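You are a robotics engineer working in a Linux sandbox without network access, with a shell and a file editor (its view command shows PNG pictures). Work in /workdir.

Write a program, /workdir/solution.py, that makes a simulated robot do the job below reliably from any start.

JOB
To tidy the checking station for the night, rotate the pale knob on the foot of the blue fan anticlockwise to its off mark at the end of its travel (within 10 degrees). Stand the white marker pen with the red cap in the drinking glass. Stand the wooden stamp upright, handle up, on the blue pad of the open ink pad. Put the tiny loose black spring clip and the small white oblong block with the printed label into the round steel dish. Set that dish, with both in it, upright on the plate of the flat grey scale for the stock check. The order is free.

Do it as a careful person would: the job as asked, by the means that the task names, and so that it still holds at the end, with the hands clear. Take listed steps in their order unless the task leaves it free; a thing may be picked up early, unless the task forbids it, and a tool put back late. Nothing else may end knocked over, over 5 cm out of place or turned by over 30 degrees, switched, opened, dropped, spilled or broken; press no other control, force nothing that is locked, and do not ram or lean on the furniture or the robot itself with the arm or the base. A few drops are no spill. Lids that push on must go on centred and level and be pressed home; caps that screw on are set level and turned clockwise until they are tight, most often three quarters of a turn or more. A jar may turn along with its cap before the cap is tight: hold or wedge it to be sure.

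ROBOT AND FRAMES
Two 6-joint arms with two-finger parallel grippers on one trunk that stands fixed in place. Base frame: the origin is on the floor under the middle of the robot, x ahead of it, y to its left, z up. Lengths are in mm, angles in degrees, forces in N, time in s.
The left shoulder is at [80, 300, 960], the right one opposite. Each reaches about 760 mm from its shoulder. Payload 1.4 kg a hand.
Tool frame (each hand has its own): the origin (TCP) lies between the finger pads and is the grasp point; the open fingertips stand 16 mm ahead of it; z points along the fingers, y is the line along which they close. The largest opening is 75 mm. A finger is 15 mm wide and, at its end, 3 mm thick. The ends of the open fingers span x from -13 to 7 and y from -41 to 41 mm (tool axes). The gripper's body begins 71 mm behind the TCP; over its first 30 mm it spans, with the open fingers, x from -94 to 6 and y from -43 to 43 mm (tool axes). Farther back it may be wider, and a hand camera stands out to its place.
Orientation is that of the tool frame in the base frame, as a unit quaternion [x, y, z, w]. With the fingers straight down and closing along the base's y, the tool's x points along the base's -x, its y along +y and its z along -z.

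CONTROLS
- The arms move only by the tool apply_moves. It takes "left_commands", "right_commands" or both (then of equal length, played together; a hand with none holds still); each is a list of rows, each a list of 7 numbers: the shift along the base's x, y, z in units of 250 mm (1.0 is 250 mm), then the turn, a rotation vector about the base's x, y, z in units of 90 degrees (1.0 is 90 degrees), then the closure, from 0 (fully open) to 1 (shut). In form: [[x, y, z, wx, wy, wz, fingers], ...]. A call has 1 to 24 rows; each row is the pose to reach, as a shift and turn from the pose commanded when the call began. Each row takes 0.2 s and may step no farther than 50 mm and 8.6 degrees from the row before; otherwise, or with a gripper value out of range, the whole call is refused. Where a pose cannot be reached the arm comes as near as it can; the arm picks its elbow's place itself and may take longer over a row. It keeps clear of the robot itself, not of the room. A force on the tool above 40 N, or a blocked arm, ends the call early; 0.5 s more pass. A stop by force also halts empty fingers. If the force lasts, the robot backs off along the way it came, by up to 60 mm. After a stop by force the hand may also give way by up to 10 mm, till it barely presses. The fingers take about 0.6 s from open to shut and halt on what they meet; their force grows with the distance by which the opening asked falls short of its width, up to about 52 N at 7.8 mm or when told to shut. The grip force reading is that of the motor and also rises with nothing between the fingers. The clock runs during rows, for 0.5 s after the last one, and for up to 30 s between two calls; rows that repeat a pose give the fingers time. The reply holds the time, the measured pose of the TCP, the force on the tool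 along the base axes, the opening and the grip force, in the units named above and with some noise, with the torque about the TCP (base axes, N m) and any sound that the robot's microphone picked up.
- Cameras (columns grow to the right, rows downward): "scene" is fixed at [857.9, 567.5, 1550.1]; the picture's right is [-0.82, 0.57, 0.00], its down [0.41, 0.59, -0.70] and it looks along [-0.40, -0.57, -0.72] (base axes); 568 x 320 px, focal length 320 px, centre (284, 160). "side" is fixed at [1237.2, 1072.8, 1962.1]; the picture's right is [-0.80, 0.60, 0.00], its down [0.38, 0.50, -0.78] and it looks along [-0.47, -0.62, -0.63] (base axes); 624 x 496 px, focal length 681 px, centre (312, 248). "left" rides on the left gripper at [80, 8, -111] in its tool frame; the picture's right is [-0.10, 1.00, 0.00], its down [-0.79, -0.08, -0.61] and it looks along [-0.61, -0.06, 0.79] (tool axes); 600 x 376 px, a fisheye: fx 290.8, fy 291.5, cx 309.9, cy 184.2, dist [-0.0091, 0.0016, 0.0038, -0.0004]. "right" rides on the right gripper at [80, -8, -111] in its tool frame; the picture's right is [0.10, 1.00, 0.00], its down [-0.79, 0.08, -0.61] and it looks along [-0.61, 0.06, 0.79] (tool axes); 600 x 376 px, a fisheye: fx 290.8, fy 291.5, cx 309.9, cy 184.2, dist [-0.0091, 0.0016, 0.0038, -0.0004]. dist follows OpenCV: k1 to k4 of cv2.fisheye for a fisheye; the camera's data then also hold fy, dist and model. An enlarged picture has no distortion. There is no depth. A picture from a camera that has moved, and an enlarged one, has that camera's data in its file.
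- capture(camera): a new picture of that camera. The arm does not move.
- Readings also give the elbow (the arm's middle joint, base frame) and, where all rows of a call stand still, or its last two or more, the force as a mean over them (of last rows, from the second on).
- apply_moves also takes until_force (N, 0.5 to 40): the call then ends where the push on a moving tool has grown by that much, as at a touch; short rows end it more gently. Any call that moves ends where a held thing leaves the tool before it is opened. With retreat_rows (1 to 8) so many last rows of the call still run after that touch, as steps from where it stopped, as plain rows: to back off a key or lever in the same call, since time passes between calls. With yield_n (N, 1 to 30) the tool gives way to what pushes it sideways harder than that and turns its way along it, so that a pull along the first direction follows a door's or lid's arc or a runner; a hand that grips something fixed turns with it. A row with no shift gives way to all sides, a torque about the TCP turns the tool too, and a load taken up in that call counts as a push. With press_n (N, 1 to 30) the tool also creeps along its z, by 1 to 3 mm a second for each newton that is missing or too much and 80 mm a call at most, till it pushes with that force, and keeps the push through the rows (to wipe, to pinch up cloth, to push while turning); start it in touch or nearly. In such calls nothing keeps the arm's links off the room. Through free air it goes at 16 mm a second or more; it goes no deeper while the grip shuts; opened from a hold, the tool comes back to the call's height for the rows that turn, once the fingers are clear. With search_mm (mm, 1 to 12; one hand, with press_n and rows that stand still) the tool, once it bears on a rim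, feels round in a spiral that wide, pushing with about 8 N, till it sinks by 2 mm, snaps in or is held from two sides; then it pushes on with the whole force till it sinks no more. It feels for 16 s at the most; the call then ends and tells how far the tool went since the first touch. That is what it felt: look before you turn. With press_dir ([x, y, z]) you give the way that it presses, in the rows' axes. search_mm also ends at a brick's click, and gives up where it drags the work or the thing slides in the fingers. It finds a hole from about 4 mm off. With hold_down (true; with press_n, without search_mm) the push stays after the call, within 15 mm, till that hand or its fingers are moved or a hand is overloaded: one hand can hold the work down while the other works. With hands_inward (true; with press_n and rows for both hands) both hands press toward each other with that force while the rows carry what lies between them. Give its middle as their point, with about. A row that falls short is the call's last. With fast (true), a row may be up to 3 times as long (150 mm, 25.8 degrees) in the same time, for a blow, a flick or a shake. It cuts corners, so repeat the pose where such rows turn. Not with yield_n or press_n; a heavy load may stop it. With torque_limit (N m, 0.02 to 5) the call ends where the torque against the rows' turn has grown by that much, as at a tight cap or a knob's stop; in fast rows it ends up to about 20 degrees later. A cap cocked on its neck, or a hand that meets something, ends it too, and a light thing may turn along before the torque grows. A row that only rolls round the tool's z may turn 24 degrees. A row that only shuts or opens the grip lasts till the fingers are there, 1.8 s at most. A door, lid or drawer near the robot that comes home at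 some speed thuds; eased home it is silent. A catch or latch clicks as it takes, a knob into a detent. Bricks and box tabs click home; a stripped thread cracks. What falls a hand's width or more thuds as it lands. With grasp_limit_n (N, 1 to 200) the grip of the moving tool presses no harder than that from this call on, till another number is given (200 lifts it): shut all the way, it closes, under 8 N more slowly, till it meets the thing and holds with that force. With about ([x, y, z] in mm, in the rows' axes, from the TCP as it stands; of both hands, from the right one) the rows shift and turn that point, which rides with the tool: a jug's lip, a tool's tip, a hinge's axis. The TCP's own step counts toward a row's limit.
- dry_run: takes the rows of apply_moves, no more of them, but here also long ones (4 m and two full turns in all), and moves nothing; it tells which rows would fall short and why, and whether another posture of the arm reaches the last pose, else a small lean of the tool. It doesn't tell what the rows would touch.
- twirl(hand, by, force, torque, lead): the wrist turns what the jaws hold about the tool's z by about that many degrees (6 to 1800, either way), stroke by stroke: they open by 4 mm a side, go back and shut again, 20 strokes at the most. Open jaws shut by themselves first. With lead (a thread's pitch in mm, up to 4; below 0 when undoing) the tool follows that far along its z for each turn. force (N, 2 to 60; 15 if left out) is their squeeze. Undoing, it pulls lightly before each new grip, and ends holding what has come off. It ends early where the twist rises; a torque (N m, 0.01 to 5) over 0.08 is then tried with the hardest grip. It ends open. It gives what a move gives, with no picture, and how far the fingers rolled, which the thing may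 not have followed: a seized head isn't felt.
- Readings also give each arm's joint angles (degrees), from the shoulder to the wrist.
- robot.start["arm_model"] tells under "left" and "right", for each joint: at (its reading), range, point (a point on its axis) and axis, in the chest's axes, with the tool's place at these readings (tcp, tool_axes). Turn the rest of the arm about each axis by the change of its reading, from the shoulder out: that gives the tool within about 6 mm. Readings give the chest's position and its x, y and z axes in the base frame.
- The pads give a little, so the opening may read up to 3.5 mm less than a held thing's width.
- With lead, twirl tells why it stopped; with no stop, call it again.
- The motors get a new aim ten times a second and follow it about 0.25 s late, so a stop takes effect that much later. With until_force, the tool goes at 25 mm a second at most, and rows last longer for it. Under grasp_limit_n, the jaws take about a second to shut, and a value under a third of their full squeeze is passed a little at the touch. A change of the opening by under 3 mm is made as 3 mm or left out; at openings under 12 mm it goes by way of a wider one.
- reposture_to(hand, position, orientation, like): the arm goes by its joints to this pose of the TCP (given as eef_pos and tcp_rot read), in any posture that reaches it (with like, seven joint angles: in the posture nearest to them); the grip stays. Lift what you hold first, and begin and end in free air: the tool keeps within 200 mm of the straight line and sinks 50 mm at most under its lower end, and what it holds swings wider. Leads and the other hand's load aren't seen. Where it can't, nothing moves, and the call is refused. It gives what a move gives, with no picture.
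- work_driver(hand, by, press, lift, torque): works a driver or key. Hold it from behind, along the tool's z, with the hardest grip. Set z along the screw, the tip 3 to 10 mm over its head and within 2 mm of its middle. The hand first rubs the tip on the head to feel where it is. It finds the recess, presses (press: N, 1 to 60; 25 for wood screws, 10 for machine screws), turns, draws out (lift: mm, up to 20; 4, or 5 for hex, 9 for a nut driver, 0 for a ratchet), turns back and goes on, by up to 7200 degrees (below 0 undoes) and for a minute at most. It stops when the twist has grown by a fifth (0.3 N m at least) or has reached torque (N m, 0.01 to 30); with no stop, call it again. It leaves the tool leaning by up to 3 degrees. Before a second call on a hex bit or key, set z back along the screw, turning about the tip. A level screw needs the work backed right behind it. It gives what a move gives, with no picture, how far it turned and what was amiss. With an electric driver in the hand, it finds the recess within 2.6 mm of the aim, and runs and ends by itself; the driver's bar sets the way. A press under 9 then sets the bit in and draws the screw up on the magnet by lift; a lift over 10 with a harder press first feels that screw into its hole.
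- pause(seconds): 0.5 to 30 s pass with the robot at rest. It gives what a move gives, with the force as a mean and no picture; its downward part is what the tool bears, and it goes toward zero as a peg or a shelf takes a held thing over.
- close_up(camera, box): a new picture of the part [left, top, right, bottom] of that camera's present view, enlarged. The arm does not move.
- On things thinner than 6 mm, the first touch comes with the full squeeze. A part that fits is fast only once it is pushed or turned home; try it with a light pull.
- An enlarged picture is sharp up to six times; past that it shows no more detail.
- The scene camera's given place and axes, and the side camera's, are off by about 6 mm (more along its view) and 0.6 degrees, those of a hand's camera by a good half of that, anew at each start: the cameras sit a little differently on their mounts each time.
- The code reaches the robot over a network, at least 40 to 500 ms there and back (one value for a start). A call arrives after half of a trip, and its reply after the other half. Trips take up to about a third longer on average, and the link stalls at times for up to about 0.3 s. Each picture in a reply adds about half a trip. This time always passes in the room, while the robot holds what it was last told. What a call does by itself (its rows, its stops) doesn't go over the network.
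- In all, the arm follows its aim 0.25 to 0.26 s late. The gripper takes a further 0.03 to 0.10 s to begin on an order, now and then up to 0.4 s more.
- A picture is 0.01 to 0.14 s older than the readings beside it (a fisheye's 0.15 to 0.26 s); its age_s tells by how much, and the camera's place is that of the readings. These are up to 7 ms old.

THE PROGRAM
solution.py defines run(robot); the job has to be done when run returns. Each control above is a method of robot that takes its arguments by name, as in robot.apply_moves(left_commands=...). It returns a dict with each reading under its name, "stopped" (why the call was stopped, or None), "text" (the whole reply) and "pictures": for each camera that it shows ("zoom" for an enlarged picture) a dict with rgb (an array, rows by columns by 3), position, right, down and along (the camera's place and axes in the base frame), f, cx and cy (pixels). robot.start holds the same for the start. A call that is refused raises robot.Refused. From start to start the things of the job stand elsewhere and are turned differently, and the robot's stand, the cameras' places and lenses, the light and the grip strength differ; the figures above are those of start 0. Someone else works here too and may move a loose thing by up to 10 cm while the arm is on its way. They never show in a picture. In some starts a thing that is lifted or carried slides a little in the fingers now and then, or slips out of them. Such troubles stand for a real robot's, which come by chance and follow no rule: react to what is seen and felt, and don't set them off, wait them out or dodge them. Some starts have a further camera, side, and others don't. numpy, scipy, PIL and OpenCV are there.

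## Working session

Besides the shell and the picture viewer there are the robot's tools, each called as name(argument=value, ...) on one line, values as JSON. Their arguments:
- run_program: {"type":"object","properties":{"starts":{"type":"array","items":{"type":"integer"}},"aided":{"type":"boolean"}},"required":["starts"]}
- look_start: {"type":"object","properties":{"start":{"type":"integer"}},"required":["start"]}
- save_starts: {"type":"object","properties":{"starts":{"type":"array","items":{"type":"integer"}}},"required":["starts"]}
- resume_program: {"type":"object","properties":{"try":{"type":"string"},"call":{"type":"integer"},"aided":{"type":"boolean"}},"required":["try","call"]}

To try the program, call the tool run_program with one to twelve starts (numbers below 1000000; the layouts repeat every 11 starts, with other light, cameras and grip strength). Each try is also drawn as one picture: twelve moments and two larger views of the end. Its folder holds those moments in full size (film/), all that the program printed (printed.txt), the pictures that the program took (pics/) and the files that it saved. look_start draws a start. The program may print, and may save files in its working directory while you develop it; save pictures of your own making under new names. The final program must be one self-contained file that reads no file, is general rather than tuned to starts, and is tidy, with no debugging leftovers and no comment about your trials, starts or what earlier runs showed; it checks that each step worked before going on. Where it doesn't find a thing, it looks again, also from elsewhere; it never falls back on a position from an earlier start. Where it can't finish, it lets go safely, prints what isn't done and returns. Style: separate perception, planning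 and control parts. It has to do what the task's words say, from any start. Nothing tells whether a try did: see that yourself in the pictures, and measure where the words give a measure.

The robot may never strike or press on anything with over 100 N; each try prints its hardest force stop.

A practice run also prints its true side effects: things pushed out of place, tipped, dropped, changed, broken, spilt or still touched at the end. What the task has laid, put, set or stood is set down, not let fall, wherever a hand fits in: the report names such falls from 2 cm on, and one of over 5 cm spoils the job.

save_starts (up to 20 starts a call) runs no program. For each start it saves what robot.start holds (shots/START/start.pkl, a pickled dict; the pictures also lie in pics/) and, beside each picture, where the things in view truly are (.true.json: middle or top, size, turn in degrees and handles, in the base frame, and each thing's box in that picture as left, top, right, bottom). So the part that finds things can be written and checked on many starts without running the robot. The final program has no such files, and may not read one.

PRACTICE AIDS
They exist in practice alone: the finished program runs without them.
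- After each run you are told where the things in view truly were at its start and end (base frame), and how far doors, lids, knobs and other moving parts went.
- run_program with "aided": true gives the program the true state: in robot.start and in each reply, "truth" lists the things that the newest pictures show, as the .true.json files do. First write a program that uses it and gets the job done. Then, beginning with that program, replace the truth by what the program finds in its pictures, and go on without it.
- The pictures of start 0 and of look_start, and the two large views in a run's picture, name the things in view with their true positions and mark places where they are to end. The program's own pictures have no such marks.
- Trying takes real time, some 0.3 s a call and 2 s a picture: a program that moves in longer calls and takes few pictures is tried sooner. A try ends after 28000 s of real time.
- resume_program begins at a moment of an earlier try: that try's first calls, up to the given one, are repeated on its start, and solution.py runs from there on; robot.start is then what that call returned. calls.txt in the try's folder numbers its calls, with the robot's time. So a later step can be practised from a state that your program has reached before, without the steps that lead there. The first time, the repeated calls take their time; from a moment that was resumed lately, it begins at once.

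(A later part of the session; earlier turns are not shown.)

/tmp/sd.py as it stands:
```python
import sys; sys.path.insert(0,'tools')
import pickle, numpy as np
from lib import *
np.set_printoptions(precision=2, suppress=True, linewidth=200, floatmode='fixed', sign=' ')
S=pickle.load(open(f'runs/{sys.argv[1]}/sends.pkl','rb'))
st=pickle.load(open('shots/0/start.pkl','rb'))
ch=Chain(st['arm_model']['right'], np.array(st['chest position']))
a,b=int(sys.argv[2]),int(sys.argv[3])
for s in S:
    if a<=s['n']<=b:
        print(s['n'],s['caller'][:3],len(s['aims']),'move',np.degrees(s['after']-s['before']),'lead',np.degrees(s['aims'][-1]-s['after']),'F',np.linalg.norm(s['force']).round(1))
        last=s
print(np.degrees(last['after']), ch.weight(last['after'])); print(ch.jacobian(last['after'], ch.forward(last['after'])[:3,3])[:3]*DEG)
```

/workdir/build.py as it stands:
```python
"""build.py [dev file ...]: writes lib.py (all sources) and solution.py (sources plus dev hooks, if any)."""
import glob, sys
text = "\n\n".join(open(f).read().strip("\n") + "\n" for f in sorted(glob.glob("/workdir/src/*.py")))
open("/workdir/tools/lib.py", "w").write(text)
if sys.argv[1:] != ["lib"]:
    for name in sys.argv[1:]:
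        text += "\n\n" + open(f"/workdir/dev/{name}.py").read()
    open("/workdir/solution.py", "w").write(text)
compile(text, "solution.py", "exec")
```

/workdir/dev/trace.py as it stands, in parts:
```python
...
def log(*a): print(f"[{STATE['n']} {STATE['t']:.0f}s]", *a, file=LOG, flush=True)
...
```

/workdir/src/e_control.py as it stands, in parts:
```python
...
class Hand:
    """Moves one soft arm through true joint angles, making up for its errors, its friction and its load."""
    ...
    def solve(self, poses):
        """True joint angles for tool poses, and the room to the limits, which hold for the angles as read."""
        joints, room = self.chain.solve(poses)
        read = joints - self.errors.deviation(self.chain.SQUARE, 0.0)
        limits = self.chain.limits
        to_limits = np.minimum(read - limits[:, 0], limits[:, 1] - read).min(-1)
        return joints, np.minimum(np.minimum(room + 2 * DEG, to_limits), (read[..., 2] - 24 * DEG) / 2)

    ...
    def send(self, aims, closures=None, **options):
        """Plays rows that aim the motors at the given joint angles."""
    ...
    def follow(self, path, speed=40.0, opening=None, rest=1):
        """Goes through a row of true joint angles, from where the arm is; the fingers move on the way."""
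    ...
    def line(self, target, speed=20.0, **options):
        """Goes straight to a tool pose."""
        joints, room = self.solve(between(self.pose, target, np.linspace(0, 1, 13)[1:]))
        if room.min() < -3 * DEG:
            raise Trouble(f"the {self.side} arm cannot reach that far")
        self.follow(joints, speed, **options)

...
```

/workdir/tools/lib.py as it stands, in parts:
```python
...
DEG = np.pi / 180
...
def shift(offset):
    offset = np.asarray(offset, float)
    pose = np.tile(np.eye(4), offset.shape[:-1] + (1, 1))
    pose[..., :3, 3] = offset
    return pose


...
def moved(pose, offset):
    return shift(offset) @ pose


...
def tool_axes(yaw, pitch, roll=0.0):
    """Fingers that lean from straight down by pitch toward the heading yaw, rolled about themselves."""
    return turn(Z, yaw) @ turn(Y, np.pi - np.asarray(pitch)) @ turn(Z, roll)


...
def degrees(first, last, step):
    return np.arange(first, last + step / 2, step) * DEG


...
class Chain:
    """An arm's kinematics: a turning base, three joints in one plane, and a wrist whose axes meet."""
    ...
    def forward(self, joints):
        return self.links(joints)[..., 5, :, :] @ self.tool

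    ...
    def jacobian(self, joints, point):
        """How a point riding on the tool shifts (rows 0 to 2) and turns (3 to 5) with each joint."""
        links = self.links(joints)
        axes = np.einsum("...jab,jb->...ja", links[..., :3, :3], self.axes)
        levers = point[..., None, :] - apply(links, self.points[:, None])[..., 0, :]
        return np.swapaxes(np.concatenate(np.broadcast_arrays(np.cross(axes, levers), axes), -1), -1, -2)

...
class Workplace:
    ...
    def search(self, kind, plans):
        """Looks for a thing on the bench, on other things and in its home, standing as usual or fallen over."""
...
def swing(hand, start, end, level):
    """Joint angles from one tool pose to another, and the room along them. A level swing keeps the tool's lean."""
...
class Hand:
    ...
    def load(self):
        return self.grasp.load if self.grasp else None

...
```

```bash
cd /workdir; grep "angle left\|settle\|line" runs/012_start104/log.txt | sed -n 1,36p | cut -c1-100; python /tmp/sd.py 012_start104 78 112; ls runs/012_start105/pics | wc -l; ls runs/012_start105/film; ls runs/012_start105/*standby*.jpg | head -3
```

```text
[73 136s] line [ 718.1 -116.   826.9] miss [ 0.1 -0.1 -0.2] 
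[73 136s] settle [ 0.1 -0.1 -0.2] 
[74 138s] angle left 91 off [-4.  -2.9 -7.8] F 0.0 felt [-8.9, -2.5, 2.9] 
[75 140s] line [ 718.1 -116.   826.9] miss [ 0.5 -1.   0.2] 
[75 140s] settle [ 0.5 -1.   0.2] 
[76 143s] angle left 84 off [-1.6 -1.3 -0.4] F 0.0 felt [-6.6, -1.2, 1.8] 
[77 144s] angle left 75 off [-1.7 -2.  -3.1] F 0.0 felt [-8.2, -1.9, 3.3] 
[78 146s] angle left 75 off [-1.5 -1.9 -3.2] F 0.0 felt [-9.7, -1.1, 2.6] 
[79 148s] angle left 74 off [-1.5 -1.9 -3.1] F 1.5 felt [-9.2, -1.3, 2.9] 
[80 150s] angle left 74 off [-1.4 -1.8 -3.3] F 3.0 felt [-10.9, -1.9, 3.6] 
[81 152s] angle left 64 off [-1.9 -3.8 -5.7] F 4.6 felt [-5.8, 0.0, 1.0] 
[82 154s] line [ 718.3 -116.5  826.9] miss [ 0.2 -0.3  0.9] 
[82 154s] settle [ 0.2 -0.3  0.9] 
[83 156s] angle left 88 off [-1.6 -1.3 -2.3] F 0.0 felt [-11.0, -4.0, 3.9] 
[84 158s] angle left 82 off [-1.4 -1.4 -2.7] F 0.0 felt [-4.2, 0.0, 2.9] 
[85 160s] angle left 75 off [-1.5 -1.9 -3.2] F 1.5 felt [-10.5, -2.8, 2.5] 
[86 162s] angle left 73 off [-1.5 -2.  -3.2] F 0.9 felt [-11.4, -2.5, 4.0] 
[87 164s] angle left 73 off [-1.3 -1.8 -3.4] F 2.4 felt [-10.6, -2.4, 2.7] 
[88 166s] angle left 70 off [-1.2 -1.8 -3.5] F 3.9 felt [-14.8, -2.9, 4.3] 
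[89 168s] angle left 69 off [-1.1 -1.7 -3.4] F 5.5 felt [-15.1, -2.4, 3.9] 
[90 170s] angle left 63 off [-1. -2. -3.] F 7.0 felt [-13.2, -1.9, 3.5] 
[91 172s] angle left 61 off [-0.8 -1.8 -3.1] F 4.2 felt [-12.8, -3.0, 2.2] 
[92 174s] angle left 50 off [-0.3 -1.6 -3. ] F 5.7 felt [-8.7, -1.7, 2.4] 
[93 176s] angle left 42 off [-0.1 -1.4 -3.1] F 3.4 felt [-9.0, -1.8, 2.2] 
[94 178s] angle left 36 off [ 0.1 -0.9 -2.3] F 2.1 felt [-5.5, -1.4, 2.7] 
[95 179s] angle left 30 off [ 0.3 -1.8 -2.5] F 3.6 felt [-7.4, -1.4, 1.5] 
[96 181s] angle left 27 off [ 0.4 -1.7 -2.5] F 2.1 felt [-5.1, -0.8, 2.4] 
[97 183s] angle left 20 off [ 0.7 -1.9 -3.2] F 3.7 felt [-9.7, -2.4, 2.2] 
[98 185s] angle left 4 off [-0.2  0.4 -0. ] F 2.2 felt [-6.8, -2.9, 2.1] 
[99 187s] angle left 1 off [ 0.1  0.  -3.2] F 1.3 felt [-6.3, -1.2, 2.0] 
[100 189s] angle left -8 off [-1.2  1.4 -3.4] F 2.8 felt [-10.6, -3.4, 3.0] 
[101 191s] angle left -7 off [ 0.5 -0.3 -3.6] F 1.7 felt [-10.8, -3.7, 2.8] 
[102 193s] angle left -17 off [ 0.8 -0.6 -1.1] F 3.2 felt [-4.0, -1.9, 1.1] 
[103 195s] line [ 715.5 -123.7  835.1] miss [-1.5  0.7  0.3] 
[141 253s] line [ 405.2 -260.5  817.6] miss [ 0.1 -0.3  0.1] 
[141 253s] settle [ 0.1 -0.3  0.1] 
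78 fol 6 move [-0.06 -0.01 -0.13  0.25 -0.21  0.09] lead [-0.44  1.01 -1.02 -0.98 -0.77 -0.27] F 0.0
79 fol 6 move [-0.00  0.03 -0.01 -0.07  0.08 -0.06] lead [-0.55  0.96 -1.22 -1.01 -1.07 -0.37] F 1.5
80 fol 6 move [ 0.02  0.00 -0.27  0.58  0.04  0.05] lead [-0.69  0.94 -1.16 -1.70 -1.37 -0.48] F 3.0
81 fol 6 move [-0.27  0.17 -0.49  1.14  0.10 -0.09] lead [-0.52  0.73 -0.84 -2.97 -1.71 -0.45] F 4.6
82 fol 6 move [ 0.72 -2.63  4.82 -4.23 -0.46  0.17] lead [ 0.27 -0.93  0.17 -0.24 -0.09  0.38] F 0.0
83 fol 8 move [ 0.09  2.26 -3.72  2.15  0.34  0.47] lead [ 0.16  0.99 -0.95  0.06  0.21 -0.10] F 0.0
84 fol 6 move [-0.42  0.09 -0.05 -0.03 -0.19 -0.49] lead [-0.33  0.93 -0.96 -0.66 -0.46 -0.32] F 0.0
85 fol 6 move [-0.14  0.04 -0.14  0.29  0.03 -0.03] lead [-0.41  0.91 -1.12 -1.02 -0.81 -0.40] F 1.5
86 fol 6 move [-0.02  0.06 -0.11  0.07  0.12 -0.09] lead [-0.48  0.96 -1.15 -0.95 -0.96 -0.33] F 0.9
87 fol 6 move [-0.01  0.05 -0.14  0.14 -0.09  0.05] lead [-0.61  0.91 -1.28 -1.17 -1.13 -0.46] F 2.4
88 fol 6 move [-0.01  0.09 -0.23  0.21  0.17 -0.00] lead [-0.71  0.79 -1.23 -1.50 -1.54 -0.52] F 3.9
89 fol 6 move [-0.01  0.03 -0.09  0.06 -0.01 -0.00] lead [-0.85  0.78 -1.44 -1.63 -1.83 -0.59] F 5.5
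90 fol 6 move [-0.16 -0.01 -0.38  0.68 -0.12 -0.04] lead [-0.80  0.77 -1.27 -2.41 -1.98 -0.62] F 7.0
91 fol 6 move [ 0.02  0.13 -0.18  0.03  0.11 -0.15] lead [-0.75  0.87 -1.11 -2.04 -1.74 -0.41] F 4.2
92 fol 6 move [-0.34  0.18 -0.33 -0.08 -0.81  0.03] lead [-0.53  0.69 -1.03 -2.05 -1.20 -0.33] F 5.7
93 fol 6 move [-0.09  0.35 -0.62  0.12  0.03  0.06] lead [-0.45  0.74 -0.89 -1.60 -1.01 -0.50] F 3.4
94 fol 6 move [-0.08  0.12 -0.31  0.01 -0.21 -0.17] lead [-0.38  0.93 -1.05 -1.17 -0.67 -0.36] F 2.1
95 fol 6 move [-0.18  0.21 -0.49  0.35 -0.17 -0.06] lead [-0.36  0.92 -1.24 -1.37 -0.80 -0.37] F 3.6
96 fol 6 move [ 0.04  0.19 -0.24 -0.09  0.12 -0.06] lead [-0.28  1.04 -1.43 -0.85 -0.74 -0.14] F 2.1
97 fol 6 move [-0.10  0.45 -0.97  0.61 -0.05  0.23] lead [-0.23  0.67 -0.89 -1.46 -1.06 -0.11] F 3.7
98 fol 6 move [ 0.12  0.18 -0.59 -0.29 -0.35 -0.06] lead [-0.00  0.88 -0.92 -0.64 -0.66 -0.42] F 2.2
99 fol 6 move [ 0.01  0.73 -1.23  1.10  0.41 -0.15] lead [ 0.07  0.94 -1.24  0.01 -0.41 -0.28] F 1.3
100 fol 6 move [ 0.12  0.22 -0.76  0.90  0.09  0.03] lead [ 0.16  0.87 -1.03 -0.90 -1.66 -0.14] F 2.8
101 fol 6 move [-0.20  0.33 -0.59  0.15  0.03  0.05] lead [ 0.20  1.01 -1.24 -1.13 -1.49  0.05] F 1.7
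102 fol 6 move [-0.09  0.17 -0.29 -0.73 -0.34  0.08] lead [ 0.63  0.76 -1.00 -0.57 -1.96 -0.03] F 3.2
103 fol 8 move [ 1.00 -8.47 14.75 -6.13  0.47  0.24] lead [ 0.15 -0.69 -0.34 -0.12  0.55  0.32] F 0.0
104 fol 10 move [  6.49  -6.73 -14.09  43.63  11.32  16.92] lead [ 0.11 -0.71 -1.02  0.82  0.41  0.43] F 0.0
[ 26.03  59.88  58.13  20.25 113.37 -65.21] [-0.00 13.27  5.99  1.08 -0.23  0.05]
[[ -3.13  -1.56  -3.63  -2.66  -0.02  -0.52]
 [ 10.50  -0.76  -1.77  -1.30  -2.67   0.07]
 [  0.00 -10.46  -6.48  -2.21   1.34  -0.56]]
384
00_0s.png
01_37s.png
02_103s.png
03_146s.png
04_208s.png
05_296s.png
06_459s.png
07_630s.png
08_823s.png
09_966s.png
10_1129s.png
11_1303s.png
runs/012_start105/fit_082_standby_knob_0.jpg
runs/012_start105/fit_122_standby_knob_0.jpg
runs/012_start105/fit_168_standby_knob_0.jpg
```

```bash
cd /workdir; cat > /tmp/kk.py <<'EOF'
import sys,re; sys.path.insert(0,'tools')
import pickle, numpy as np
from lib import *
np.set_printoptions(precision=2, suppress=True, linewidth=200)
st=pickle.load(open('shots/0/start.pkl','rb'))
ch=Chain(st['arm_model']['right'], np.array(st['chest position']))
AA=[];BB=[]
for run in range(100,106):
    S={s['n']:s for s in pickle.load(open(f'runs/012_start{run}/sends.pkl','rb'))}
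    A=[];B=[]
    for l in open(f'runs/012_start{run}/log.txt'):
        m=re.search(r'\[(\d+) .*left (\S+) off .* felt (\[.*\])',l)
        if m:
            s=S[int(m[1])]; J=ch.jacobian(s['after'], ch.forward(s['after'])[:3,3]).copy(); J[:3]/=1000
            M=-np.linalg.inv(J.T)[:3]
            A.append(M*(s['aims'][-1]-s['after'])); B.append(eval(m[3]))
    A=np.array(A);B=np.array(B); A-=A.mean(0); B-=B.mean(0); AA.append(A);BB.append(B)
A=np.vstack(AA).reshape(-1,6); B=np.vstack(BB).ravel()
k,*_=np.linalg.lstsq(A[:,:5],B,rcond=None); print(len(B)//3,k,(B-A[:,:5]@k).std(), np.sqrt(np.diag(np.linalg.inv(A[:,:5].T@A[:,:5])))*(B-A[:,:5]@k).std())
EOF
python /tmp/kk.py
```

```text
248 [60.71 40.58 17.47 -5.61  3.39] 1.0629433382552491 [9.41 3.4  2.92 1.58 4.48]
```

```bash
cd /workdir; cat > dev/press.py <<'EOF'
def run(robot):
    import pickle
    class R:
        start = robot.start
        def apply_moves(self, **k):
            self.last = robot.apply_moves(**k); return self.last
    r = R(); hand = Hand(r, "right"); data = []
    def note(aim): data.append(dict(aim=aim, read=hand.read_joints, **{k[6:]: v for k, v in r.last.items() if k.startswith("right_")}))
    for yaw in (-17, 25):
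        target = shift([560, -450, 800]) @ tool_axes(yaw * DEG, 55 * DEG, -90 * DEG)
        hand.follow(swing(hand, hand.pose, moved(target, 80 * Z), False)[0], 45, opening=0.0)
        hand.line(target); base = hand.read_pose.copy()
        for dz in list(range(0, 130, 10)) + list(range(110, -1, -20)):
            aim = hand.nominal.solve(base)[0] + np.linalg.solve(hand.nominal.jacobian(hand.nominal.solve(base)[0], base[:3, 3]), np.r_[0, 0, -dz, 0, 0, 0])
            hand.send(np.tile(aim, (3, 1))); note(aim)
        hand.line(moved(target, 80 * Z))
    pickle.dump(data, open("press.pkl", "wb"))
EOF
python build.py press
```

```text
(no output)
```

run_program(starts=[104,103], aided=true)

```text
start 104: the program crashed; ended at 25 s after 16 calls; force stops 0; side effects: clip dish is still touched; picture: runs/013_start104/film.png
truly, at the start (base frame, mm): desk fan speed dial middle [743.0, -127.0, 807.0], turned to 80.0 degrees (shut 0.0, open 120.0); marker pen middle [426.0, 263.0, 769.0], turned -143.0 degrees; tumbler middle [672.0, 127.0, 806.0], turned 114.0 degrees; rubber stamp middle [439.0, 363.0, 799.0], turned -65.0 degrees; ink pad top [443.0, 116.0, 774.0], turned -76.0 degrees; spare clip middle [652.0, 0.0, 767.0], turned -90.0 degrees; steel parts dish middle [470.0, -282.0, 781.0], turned 75.0 degrees; LED driver middle [600.0, -230.0, 771.0], turned -90.0 degrees; check scale pan top [503.0, -50.0, 778.0], turned -90.0 degrees; check scale tare button middle [399.0, -105.0, 779.0], slid to -0.0 (shut 0.0, open 2.0); ink pad middle [478.0, 125.0, 768.0], turned -76.0 degrees; check scale middle [485.0, -50.0, 769.0], turned -90.0 degrees; spring clip middle [683.0, 473.0, 783.0], turned to -0.0 degrees (shut 0.0, open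 145.0); downlight housing middle [665.0, 550.0, 780.0], turned -77.0 degrees; housing's polybag middle [682.0, 538.0, 775.0]; desk fan middle [783.0, -184.0, 959.0], turned -145.0 degrees
truly, at the end (base frame, mm): desk fan speed dial middle [743.0, -127.0, 807.0], turned to 80.0 degrees (shut 0.0, open 120.0); marker pen middle [426.0, 263.0, 769.0], turned -143.0 degrees; tumbler middle [672.0, 127.0, 806.0], turned 114.0 degrees; rubber stamp middle [439.0, 363.0, 799.0], turned -65.0 degrees; ink pad top [443.0, 116.0, 774.0], turned -76.0 degrees; spare clip middle [652.0, 0.0, 767.0], turned -90.0 degrees; steel parts dish middle [486.0, -303.0, 796.0], turned 91.0 degrees; LED driver middle [600.0, -230.0, 771.0], turned -90.0 degrees; check scale pan top [503.0, -50.0, 778.0], turned -90.0 degrees; ink pad middle [478.0, 125.0, 768.0], turned -76.0 degrees; desk fan middle [783.0, -184.0, 959.0], turned -145.0 degrees; spring clip middle [683.0, 473.0, 783.0], turned to -0.0 degrees (shut 0.0, open 145.0); desk fan cord middle [900.0, -298.0, 793.0]; desk fan plug middle [920.0, -335.0, 910.0], turned -180.0 degrees; downlight housing middle [665.0, 550.0, 780.0], turned -77.0 degrees; check scale middle [485.0, -50.0, 769.0], turned -90.0 degrees
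truly, parts that move: desk fan speed dial turns from 0 (shut) to 120 (open) degrees: 80 at the start, 80 to 80 on the way, 80 at the end; check scale tare button slides from 0 (shut) to 2 (open) mm: -0 at the start, -0 to -0 on the way, -0 at the end; spring clip turns from 0 (shut) to 145 (open) degrees: -0 at the start, -0 to -0 on the way, -0 at the end; desk fan vanes turns from 0 (shut) to 180 (open) degrees: 28567.6 at the start, 28567.6 to 28567.6 on the way, 28567.6 at the end
Traceback (most recent call last):
  File "solution.py", line 2159, in run
    hand.send(np.tile(aim, (3, 1))); note(aim)
    ~~~~~~~~~^^^^^^^^^^^^^^^^^^^^^^
  File "solution.py", line 1622, in send
    raise Trouble(f"the {self.side} arm was stopped ({reply['stopped']})")
<run_path>.Trouble: the right arm was stopped (stopped in row 3 (right hand): the arm was blocked (hand on something outside); the commanded pose is now the measured one)

start 103: the program crashed; ended at 33 s after 23 calls; force stops 0; side effects: none; picture: runs/013_start103/film.png
truly, at the start (base frame, mm): desk fan speed dial middle [743.0, -127.0, 807.0], turned to 80.0 degrees (shut 0.0, open 120.0); marker pen middle [380.0, 170.0, 769.0], turned -90.0 degrees; tumbler middle [690.0, 154.0, 806.0], turned -74.0 degrees; rubber stamp middle [622.0, 328.0, 799.0], turned -152.0 degrees; ink pad top [521.0, 163.0, 774.0], turned -20.0 degrees; spare clip middle [652.0, 0.0, 767.0], turned -90.0 degrees; steel parts dish middle [475.0, -278.0, 781.0], turned -99.0 degrees; LED driver middle [600.0, -230.0, 771.0], turned -90.0 degrees; check scale pan top [503.0, -50.0, 778.0], turned -90.0 degrees; ink pad middle [533.0, 197.0, 768.0], turned -20.0 degrees; check scale tare button middle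 [399.0, -105.0, 779.0], slid to -0.0 (shut 0.0, open 2.0); check scale middle [485.0, -50.0, 769.0], turned -90.0 degrees; spring clip middle [683.0, 473.0, 783.0], turned to -0.0 degrees (shut 0.0, open 145.0); downlight housing middle [665.0, 550.0, 780.0], turned -77.0 degrees; housing's polybag middle [682.0, 538.0, 775.0]; desk fan middle [783.0, -184.0, 959.0], turned -145.0 degrees
truly, at the end (base frame, mm): desk fan speed dial middle [743.0, -127.0, 807.0], turned to 80.0 degrees (shut 0.0, open 120.0); marker pen middle [380.0, 170.0, 769.0], turned -90.0 degrees; tumbler middle [690.0, 154.0, 806.0], turned -74.0 degrees; rubber stamp middle [622.0, 328.0, 799.0], turned -152.0 degrees; ink pad top [521.0, 163.0, 774.0], turned -20.0 degrees; spare clip middle [652.0, 0.0, 767.0], turned -90.0 degrees; steel parts dish middle [492.0, -283.0, 781.0], turned -92.0 degrees; LED driver middle [600.0, -230.0, 771.0], turned -90.0 degrees; check scale pan top [503.0, -50.0, 778.0], turned -90.0 degrees; ink pad middle [533.0, 197.0, 768.0], turned -20.0 degrees; spring clip middle [683.0, 473.0, 783.0], turned to -0.0 degrees (shut 0.0, open 145.0); desk fan middle [783.0, -184.0, 959.0], turned -145.0 degrees; check scale middle [485.0, -50.0, 769.0], turned -90.0 degrees; downlight housing middle [665.0, 550.0, 780.0], turned -77.0 degrees; desk fan plug middle [920.0, -335.0, 910.0], turned -180.0 degrees; desk fan cord middle [900.0, -298.0, 793.0]
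truly, parts that move: desk fan speed dial turns from 0 (shut) to 120 (open) degrees: 80 at the start, 80 to 80 on the way, 80 at the end; check scale tare button slides from 0 (shut) to 2 (open) mm: -0 at the start, -0 to -0 on the way, -0 at the end; spring clip turns from 0 (shut) to 145 (open) degrees: -0 at the start, -0 to -0 on the way, -0 at the end; desk fan vanes turns from 0 (shut) to 180 (open) degrees: 28820.4 at the start, 28820.4 to 96441.1 on the way, 96441.1 at the end
Traceback (most recent call last):
  File "solution.py", line 2156, in run
    hand.line(target); base = hand.read_pose.copy()
    ~~~~~~~~~^^^^^^^^
  File "solution.py", line 1654, in line
    raise Trouble(f"the {self.side} arm cannot reach that far")
<run_path>.Trouble: the right arm cannot reach that far
```

```bash
cd /workdir; sed -i 's/for yaw in (-17, 25):/for yaw in (-20, -60):/; s/shift(\[560, -450, 800\]) @ tool_axes(yaw \* DEG, 55 \* DEG, -90 \* DEG)/shift([580, -500, 795]) @ tool_axes(yaw * DEG, 38 * DEG)/; s/list(range(0, 130, 10)) + list(range(110, -1, -20))/list(range(0, 100, 10)) + list(range(70, -1, -20))/; s/hand.send(np.tile(aim, (3, 1))); note(aim)/hand.send(np.tile(aim, (3, 1))); note(aim); pickle.dump(data, open("press.pkl", "wb"))/' dev/press.py; python build.py press
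```

```text
(no output)
```

run_program(starts=[103], aided=true)

```text
start 103: the program ran to its end; ended at 48 s after 34 calls; force stops 0; side effects: none; picture: runs/014_start103/film.png
truly, at the start (base frame, mm): desk fan speed dial middle [743.0, -127.0, 807.0], turned to 80.0 degrees (shut 0.0, open 120.0); marker pen middle [380.0, 170.0, 769.0], turned -90.0 degrees; tumbler middle [690.0, 154.0, 806.0], turned -74.0 degrees; rubber stamp middle [622.0, 328.0, 799.0], turned -152.0 degrees; ink pad top [521.0, 163.0, 774.0], turned -20.0 degrees; spare clip middle [652.0, 0.0, 767.0], turned -90.0 degrees; steel parts dish middle [475.0, -278.0, 781.0], turned -99.0 degrees; LED driver middle [600.0, -230.0, 771.0], turned -90.0 degrees; check scale pan top [503.0, -50.0, 778.0], turned -90.0 degrees; ink pad middle [533.0, 197.0, 768.0], turned -20.0 degrees; check scale tare button middle [399.0, -105.0, 779.0], slid to -0.0 (shut 0.0, open 2.0); check scale middle [485.0, -50.0, 769.0], turned -90.0 degrees; spring clip middle [683.0, 473.0, 783.0], turned to -0.0 degrees (shut 0.0, open 145.0); downlight housing middle [665.0, 550.0, 780.0], turned -77.0 degrees; housing's polybag middle [682.0, 538.0, 775.0]; desk fan middle [783.0, -184.0, 959.0], turned -145.0 degrees
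truly, at the end (base frame, mm): desk fan speed dial middle [743.0, -127.0, 807.0], turned to 80.0 degrees (shut 0.0, open 120.0); marker pen middle [380.0, 170.0, 769.0], turned -90.0 degrees; tumbler middle [690.0, 154.0, 806.0], turned -74.0 degrees; rubber stamp middle [622.0, 328.0, 799.0], turned -152.0 degrees; ink pad top [521.0, 163.0, 774.0], turned -20.0 degrees; spare clip middle [652.0, 0.0, 767.0], turned -90.0 degrees; steel parts dish middle [475.0, -278.0, 781.0], turned -99.0 degrees; LED driver middle [600.0, -230.0, 771.0], turned -90.0 degrees; check scale pan top [503.0, -50.0, 778.0], turned -90.0 degrees; ink pad middle [533.0, 197.0, 768.0], turned -20.0 degrees; spring clip middle [683.0, 473.0, 783.0], turned to -0.0 degrees (shut 0.0, open 145.0); check scale middle [485.0, -50.0, 769.0], turned -90.0 degrees; desk fan middle [783.0, -184.0, 959.0], turned -145.0 degrees; downlight housing middle [665.0, 550.0, 780.0], turned -77.0 degrees; desk fan plug middle [920.0, -335.0, 910.0], turned -180.0 degrees; housing's polybag middle [682.0, 538.0, 775.0]
truly, parts that move: desk fan speed dial turns from 0 (shut) to 120 (open) degrees: 80 at the start, 80 to 80 on the way, 80 at the end; check scale tare button slides from 0 (shut) to 2 (open) mm: -0 at the start, -0 to -0 on the way, -0 at the end; spring clip turns from 0 (shut) to 145 (open) degrees: -0 at the start, -0 to -0 on the way, -0 at the end; pedal bin lid turns from 0 (shut) to 94 (open) degrees: -0 at the start, -0 to -0 on the way, -0 at the end
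```

```bash
cd /workdir; cat > /tmp/pr.py <<'EOF'
import sys,re; sys.path.insert(0,'tools')
import pickle, numpy as np
from lib import *
np.set_printoptions(precision=2, suppress=True, linewidth=220, floatmode='fixed', sign=' ')
st=pickle.load(open('shots/0/start.pkl','rb'))
ch=Chain(st['arm_model']['right'], np.array(st['chest position']))
D=pickle.load(open('runs/014_start103/press.pkl','rb'))
L=[];T=[]
for d in D:
    q=np.radians(d['joint angles'])[ch.live]; p=ch.forward(d['read']); J=ch.jacobian(d['read'],p[:3,3]).copy(); J[:3]/=1000
    tau=-J.T@np.r_[d['contact_force'],d['ft_torque']]
    print(f"{p[2,3]:.0f}",'lead',np.degrees(d['aim']-d['read']),'tau',tau,'F',np.array(d['contact_force']).round(0),'rd',np.degrees(q-d['read'])[1:5]); L.append(d['aim']-d['read']);T.append(tau)
L=np.array(L);T=np.array(T)
for j in range(6): print(j,np.polyfit(L[:,j],T[:,j],1))
EOF
python /tmp/pr.py
```

```text
795 lead [-0.03  0.04 -0.05 -0.09 -0.00  0.09] tau [ 0.22  0.15  0.81  0.57 -0.04 -0.01] F [ 3.00 -2.00 -1.00] rd [-0.07  0.16 -0.21 -0.09]
795 lead [-0.01  1.15 -0.06 -0.24  0.10  0.15] tau [-0.05  0.70  0.42  0.11  0.02 -0.03] F [ 0.00  0.00  1.00] rd [ 0.04 -0.02  0.01  0.02]
783 lead [-0.03  0.86  0.07 -0.41  0.13  0.12] tau [-0.51  0.71  0.23 -0.04  0.17 -0.03] F [-0.00  1.00  2.00] rd [-0.06  0.04  0.01  0.05]
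773 lead [-0.00  1.05 -0.22 -0.21  0.16  0.13] tau [ 0.52  0.45  0.44  0.18 -0.18  0.01] F [ 0.00 -1.00  1.00] rd [ 0.03  0.08 -0.01  0.08]
762 lead [ 0.01  0.70  0.12 -0.30  0.15  0.15] tau [ 0.07  1.36  0.89  0.31 -0.02  0.04] F [ 0.00 -0.00  2.00] rd [-0.02  0.05 -0.04  0.07]
753 lead [-0.01  0.92 -0.07 -0.23  0.16  0.13] tau [-0.29  0.84  0.46  0.12  0.10 -0.02] F [ 0.00  0.00  2.00] rd [-0.00 -0.01  0.01  0.08]
743 lead [-0.01  1.00 -0.32 -0.07  0.16  0.13] tau [-0.24  1.40  1.04  0.39  0.07 -0.01] F [ 1.00  0.00  2.00] rd [-0.02 -0.02  0.04  0.08]
733 lead [ 0.11  0.76  0.10 -0.48  0.20  0.26] tau [-0.57  0.78  0.52  0.19  0.17 -0.03] F [ 1.00  1.00  1.00] rd [-0.07  0.12 -0.20  0.02]
724 lead [ 0.12  0.93  0.00 -0.42  0.22  0.24] tau [-0.36  1.13  0.71  0.24  0.10 -0.04] F [ 1.00  0.00  2.00] rd [ 0.00 -0.05  0.04  0.04]
714 lead [ 0.09  0.94 -0.10 -0.33  0.20  0.21] tau [ 0.47  1.34  0.77  0.26 -0.14  0.01] F [-0.00 -1.00  3.00] rd [ 0.00 -0.02  0.01  0.02]
712 lead [-0.01 -1.21 -0.66  0.27  0.24  0.24] tau [ 0.27 -1.88 -1.49 -0.67 -0.07 -0.02] F [-2.00  0.00 -3.00] rd [-0.04  0.06 -0.04  0.16]
738 lead [-0.13 -0.46 -0.84  0.68  0.01  0.15] tau [ 0.29 -0.93 -0.75 -0.30 -0.08  0.05] F [-1.00 -0.00 -2.00] rd [-0.08  0.23 -0.17 -0.07]
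756 lead [-0.10 -0.60 -1.00  0.86  0.11  0.15] tau [ 0.43 -1.01 -0.71 -0.26 -0.14  0.03] F [-1.00 -0.00 -2.00] rd [-0.02  0.00  0.05  0.03]
776 lead [-0.07 -0.79 -0.57  0.63  0.13  0.17] tau [-0.75 -0.57 -0.10  0.10  0.22 -0.06] F [ 1.00  1.00 -2.00] rd [-0.10  0.07 -0.02  0.05]
793 lead [-0.04  0.06 -0.27  0.06 -0.12 -0.05] tau [ 0.12 -0.04  0.20  0.20  0.01 -0.02] F [ 1.00 -1.00 -0.00] rd [ 0.00 -0.13  0.19 -0.06]
794 lead [-0.02  0.89  0.39 -0.66 -0.09 -0.13] tau [ 0.11  0.91  0.53  0.11 -0.10  0.02] F [ 0.00 -0.00  2.00] rd [-0.04  0.15 -0.09 -0.03]
782 lead [ 0.02  0.46  0.84 -0.89  0.01 -0.01] tau [ 0.14  0.97  0.82  0.35 -0.09  0.01] F [ 1.00 -1.00  2.00] rd [-0.14  0.33 -0.17  0.07]
773 lead [-0.03  0.86  0.30 -0.77 -0.02 -0.05] tau [-0.07  0.80  0.58  0.19 -0.02  0.00] F [ 1.00 -0.00  1.00] rd [-0.11  0.22 -0.20  0.04]
762 lead [-0.01  0.68  0.44 -0.72 -0.01 -0.03] tau [ 0.06  0.95  0.58  0.15 -0.08  0.02] F [ 0.00 -0.00  2.00] rd [-0.07  0.08  0.00  0.05]
753 lead [ 0.07  0.87  0.31 -0.66  0.01 -0.03] tau [-0.39  0.36  0.12 -0.04  0.07  0.05] F [-0.00  1.00  1.00] rd [-0.06  0.08  0.00  0.07]
743 lead [ 0.05  0.71  0.68 -1.01  0.01 -0.08] tau [-0.03  0.42  0.31  0.11 -0.00 -0.00] F [ 0.00 -0.00  1.00] rd [-0.09  0.18 -0.20  0.07]
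733 lead [ 0.04  0.63  0.65 -0.91 -0.10 -0.07] tau [ 0.48  0.85  0.33 -0.04 -0.24  0.06] F [-1.00 -1.00  2.00] rd [-0.04  0.18 -0.15 -0.04]
724 lead [ 0.06  0.83  0.33 -0.65 -0.00 -0.05] tau [-0.25  1.02  0.69  0.21  0.01 -0.00] F [ 1.00  0.00  2.00] rd [-0.12  0.08 -0.04  0.06]
714 lead [ 0.09  0.71  0.58 -0.89  0.03 -0.05] tau [-0.06  1.01  0.58  0.17 -0.05 -0.03] F [ 0.00  0.00  2.00] rd [-0.11  0.16 -0.14  0.09]
711 lead [ 0.07 -1.16 -0.62  0.20  0.03  0.02] tau [-0.14 -1.54 -0.71 -0.13  0.16  0.00] F [ 1.00  0.00 -3.00] rd [-0.03  0.10 -0.04  0.09]
735 lead [ 0.06 -0.86 -0.31  0.43 -0.07 -0.04] tau [-0.41 -0.72 -0.14  0.13  0.21 -0.12] F [ 1.00  0.00 -2.00] rd [ 0.01 -0.04 -0.00 -0.02]
754 lead [-0.01 -0.99 -0.11  0.12 -0.03 -0.01] tau [-0.07 -1.49 -0.89 -0.23  0.12 -0.07] F [-0.00  0.00 -3.00] rd [ 0.03  0.01  0.09  0.03]
774 lead [ 0.03 -1.15  0.18  0.09 -0.04 -0.05] tau [-0.55 -0.97 -0.10  0.29  0.28 -0.10] F [ 2.00  0.00 -3.00] rd [-0.08  0.05 -0.04  0.02]
0 [-86.80  -0.04]
1 [64.58 -0.06]
2 [ 47.79   0.23]
3 [-10.99   0.05]
4 [ 4.37  0.01]
5 [-0.43 -0.01]
```

```bash
cd /workdir; sed -i 's/"right"/"left"/; s/k\[6:\]/k[5:]/; s/"right_"/"left_"/; s/for yaw in (-20, -60):/for yaw in (18, 55):/; s/\[580, -500, 795\]/[520, 440, 790]/' dev/press.py; python build.py press; sed -i "s/\['right'\]/['left']/; s/014_start103/015_start103/" /tmp/pr.py
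```

```text
(no output)
```

run_program(starts=[103], aided=true)

```text
start 103: the program crashed; ended at 15 s after 11 calls; force stops 1, the hardest at 45 N; side effects: none; picture: runs/015_start103/film.png
truly, at the start (base frame, mm): desk fan speed dial middle [743.0, -127.0, 807.0], turned to 80.0 degrees (shut 0.0, open 120.0); marker pen middle [380.0, 170.0, 769.0], turned -90.0 degrees; tumbler middle [690.0, 154.0, 806.0], turned -74.0 degrees; rubber stamp middle [622.0, 328.0, 799.0], turned -152.0 degrees; ink pad top [521.0, 163.0, 774.0], turned -20.0 degrees; spare clip middle [652.0, 0.0, 767.0], turned -90.0 degrees; steel parts dish middle [475.0, -278.0, 781.0], turned -99.0 degrees; LED driver middle [600.0, -230.0, 771.0], turned -90.0 degrees; check scale pan top [503.0, -50.0, 778.0], turned -90.0 degrees; ink pad middle [533.0, 197.0, 768.0], turned -20.0 degrees; check scale tare button middle [399.0, -105.0, 779.0], slid to -0.0 (shut 0.0, open 2.0); check scale middle [485.0, -50.0, 769.0], turned -90.0 degrees; spring clip middle [683.0, 473.0, 783.0], turned to -0.0 degrees (shut 0.0, open 145.0); downlight housing middle [665.0, 550.0, 780.0], turned -77.0 degrees; housing's polybag middle [682.0, 538.0, 775.0]; desk fan middle [783.0, -184.0, 959.0], turned -145.0 degrees
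truly, at the end (base frame, mm): desk fan speed dial middle [743.0, -127.0, 807.0], turned to 80.0 degrees (shut 0.0, open 120.0); marker pen middle [380.0, 170.0, 769.0], turned -90.0 degrees; tumbler middle [690.0, 154.0, 806.0], turned -74.0 degrees; rubber stamp middle [622.0, 328.0, 799.0], turned -152.0 degrees; ink pad top [521.0, 163.0, 774.0], turned -20.0 degrees; spare clip middle [652.0, 0.0, 767.0], turned -90.0 degrees; steel parts dish middle [475.0, -278.0, 781.0], turned -99.0 degrees; LED driver middle [600.0, -230.0, 771.0], turned -90.0 degrees; check scale pan top [503.0, -50.0, 778.0], turned -90.0 degrees; spring clip middle [683.0, 473.0, 783.0], turned to -0.0 degrees (shut 0.0, open 145.0); downlight housing middle [665.0, 550.0, 780.0], turned -77.0 degrees; housing's polybag middle [682.0, 538.0, 775.0]; check scale tare button middle [399.0, -105.0, 779.0], slid to -0.0 (shut 0.0, open 2.0); spring clip middle [647.0, 627.0, 783.0], turned to -0.0 degrees (shut 0.0, open 145.0); ink pad middle [533.0, 197.0, 768.0], turned -20.0 degrees; check scale middle [485.0, -50.0, 769.0], turned -90.0 degrees
truly, parts that move: desk fan speed dial turns from 0 (shut) to 120 (open) degrees: 80 at the start, 80 to 80 on the way, 80 at the end; check scale tare button slides from 0 (shut) to 2 (open) mm: -0 at the start, -0 to -0 on the way, -0 at the end; spring clip turns from 0 (shut) to 145 (open) degrees: -0 at the start, -0 to -0 on the way, -0 at the end; spring clip turns from 0 (shut) to 145 (open) degrees: -0 at the start, -0 to -0 on the way, -0 at the end; spring clip turns from 0 (shut) to 145 (open) degrees: -0 at the start, -0 to -0 on the way, -0 at the end
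Traceback (most recent call last):
  File "solution.py", line 2159, in run
    hand.send(np.tile(aim, (3, 1))); note(aim); pickle.dump(data, open("press.pkl", "wb"))
    ~~~~~~~~~^^^^^^^^^^^^^^^^^^^^^^
  File "solution.py", line 1622, in send
    raise Trouble(f"the {self.side} arm was stopped ({reply['stopped']})")
<run_path>.Trouble: the left arm was stopped (stopped in row 2 (left hand): the force on the tool passed its limit at 45 N (the readings are from after the stop); the commanded pose is now the measured one)
```

```bash
cd /workdir; python /tmp/pr.py | cut -c1-150
```

```text
789 lead [-0.09  0.07 -0.16  0.09 -0.06 -0.07] tau [ 0.02  0.54  1.00  0.54 -0.00  0.03] F [ 2.00  1.00  0.00] rd [ 0.02 -0.16  0.15  0.04]
787 lead [-0.08  0.87  0.22 -0.35 -0.08 -0.08] tau [-0.36  0.81  0.45  0.13  0.11 -0.03] F [ 0.00 -1.00  2.00] rd [-0.01 -0.07  0.13  0.02]
774 lead [ 0.02  0.53  0.42 -0.74  0.04  0.01] tau [ 0.12  0.79  0.68  0.29 -0.04 -0.01] F [ 1.00  0.00  2.00] rd [-0.07  0.14 -0.04  0.14]
770 lead [ 0.00  1.43  0.04 -0.75 -0.07 -0.13] tau [ 0.16  2.49  0.92  0.21 -0.09  0.03] F [-2.00 -0.00  6.00] rd [ 0.01 -0.13  0.17  0.03]
769 lead [ 0.01  2.81  0.32 -2.30 -0.01 -0.02] tau [-0.00  4.45  0.81 -0.10  0.01 -0.03] F [-7.00 -2.00 13.00] rd [-0.04  0.06 -0.06  0.09]
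769 lead [-0.06  4.22  0.41 -3.52 -0.13 -0.06] tau [ 0.09  6.42  1.30 -0.05 -0.05  0.00] F [-10.00  -3.00  18.00] rd [ 0.04 -0.05  0.03 -0.04]
768 lead [-0.06  5.70  0.13 -4.24 -0.04  0.02] tau [-0.15  8.56  1.38 -0.19  0.01 -0.03] F [-14.00  -5.00  24.00] rd [-0.01 -0.02  0.02  0.06]
767 lead [-0.15  7.12  0.17 -5.45 -0.18 -0.04] tau [-0.30  9.81  0.90 -0.64  0.09 -0.01] F [-18.00  -6.00  29.00] rd [-0.01  0.04 -0.06 -0.08]
0 [ 137.61    0.07]
1 [ 80.78   0.22]
2 [-12.44   0.97]
3 [ 9.22  0.37]
4 [-20.25  -0.02]
5 [-22.06  -0.03]
```

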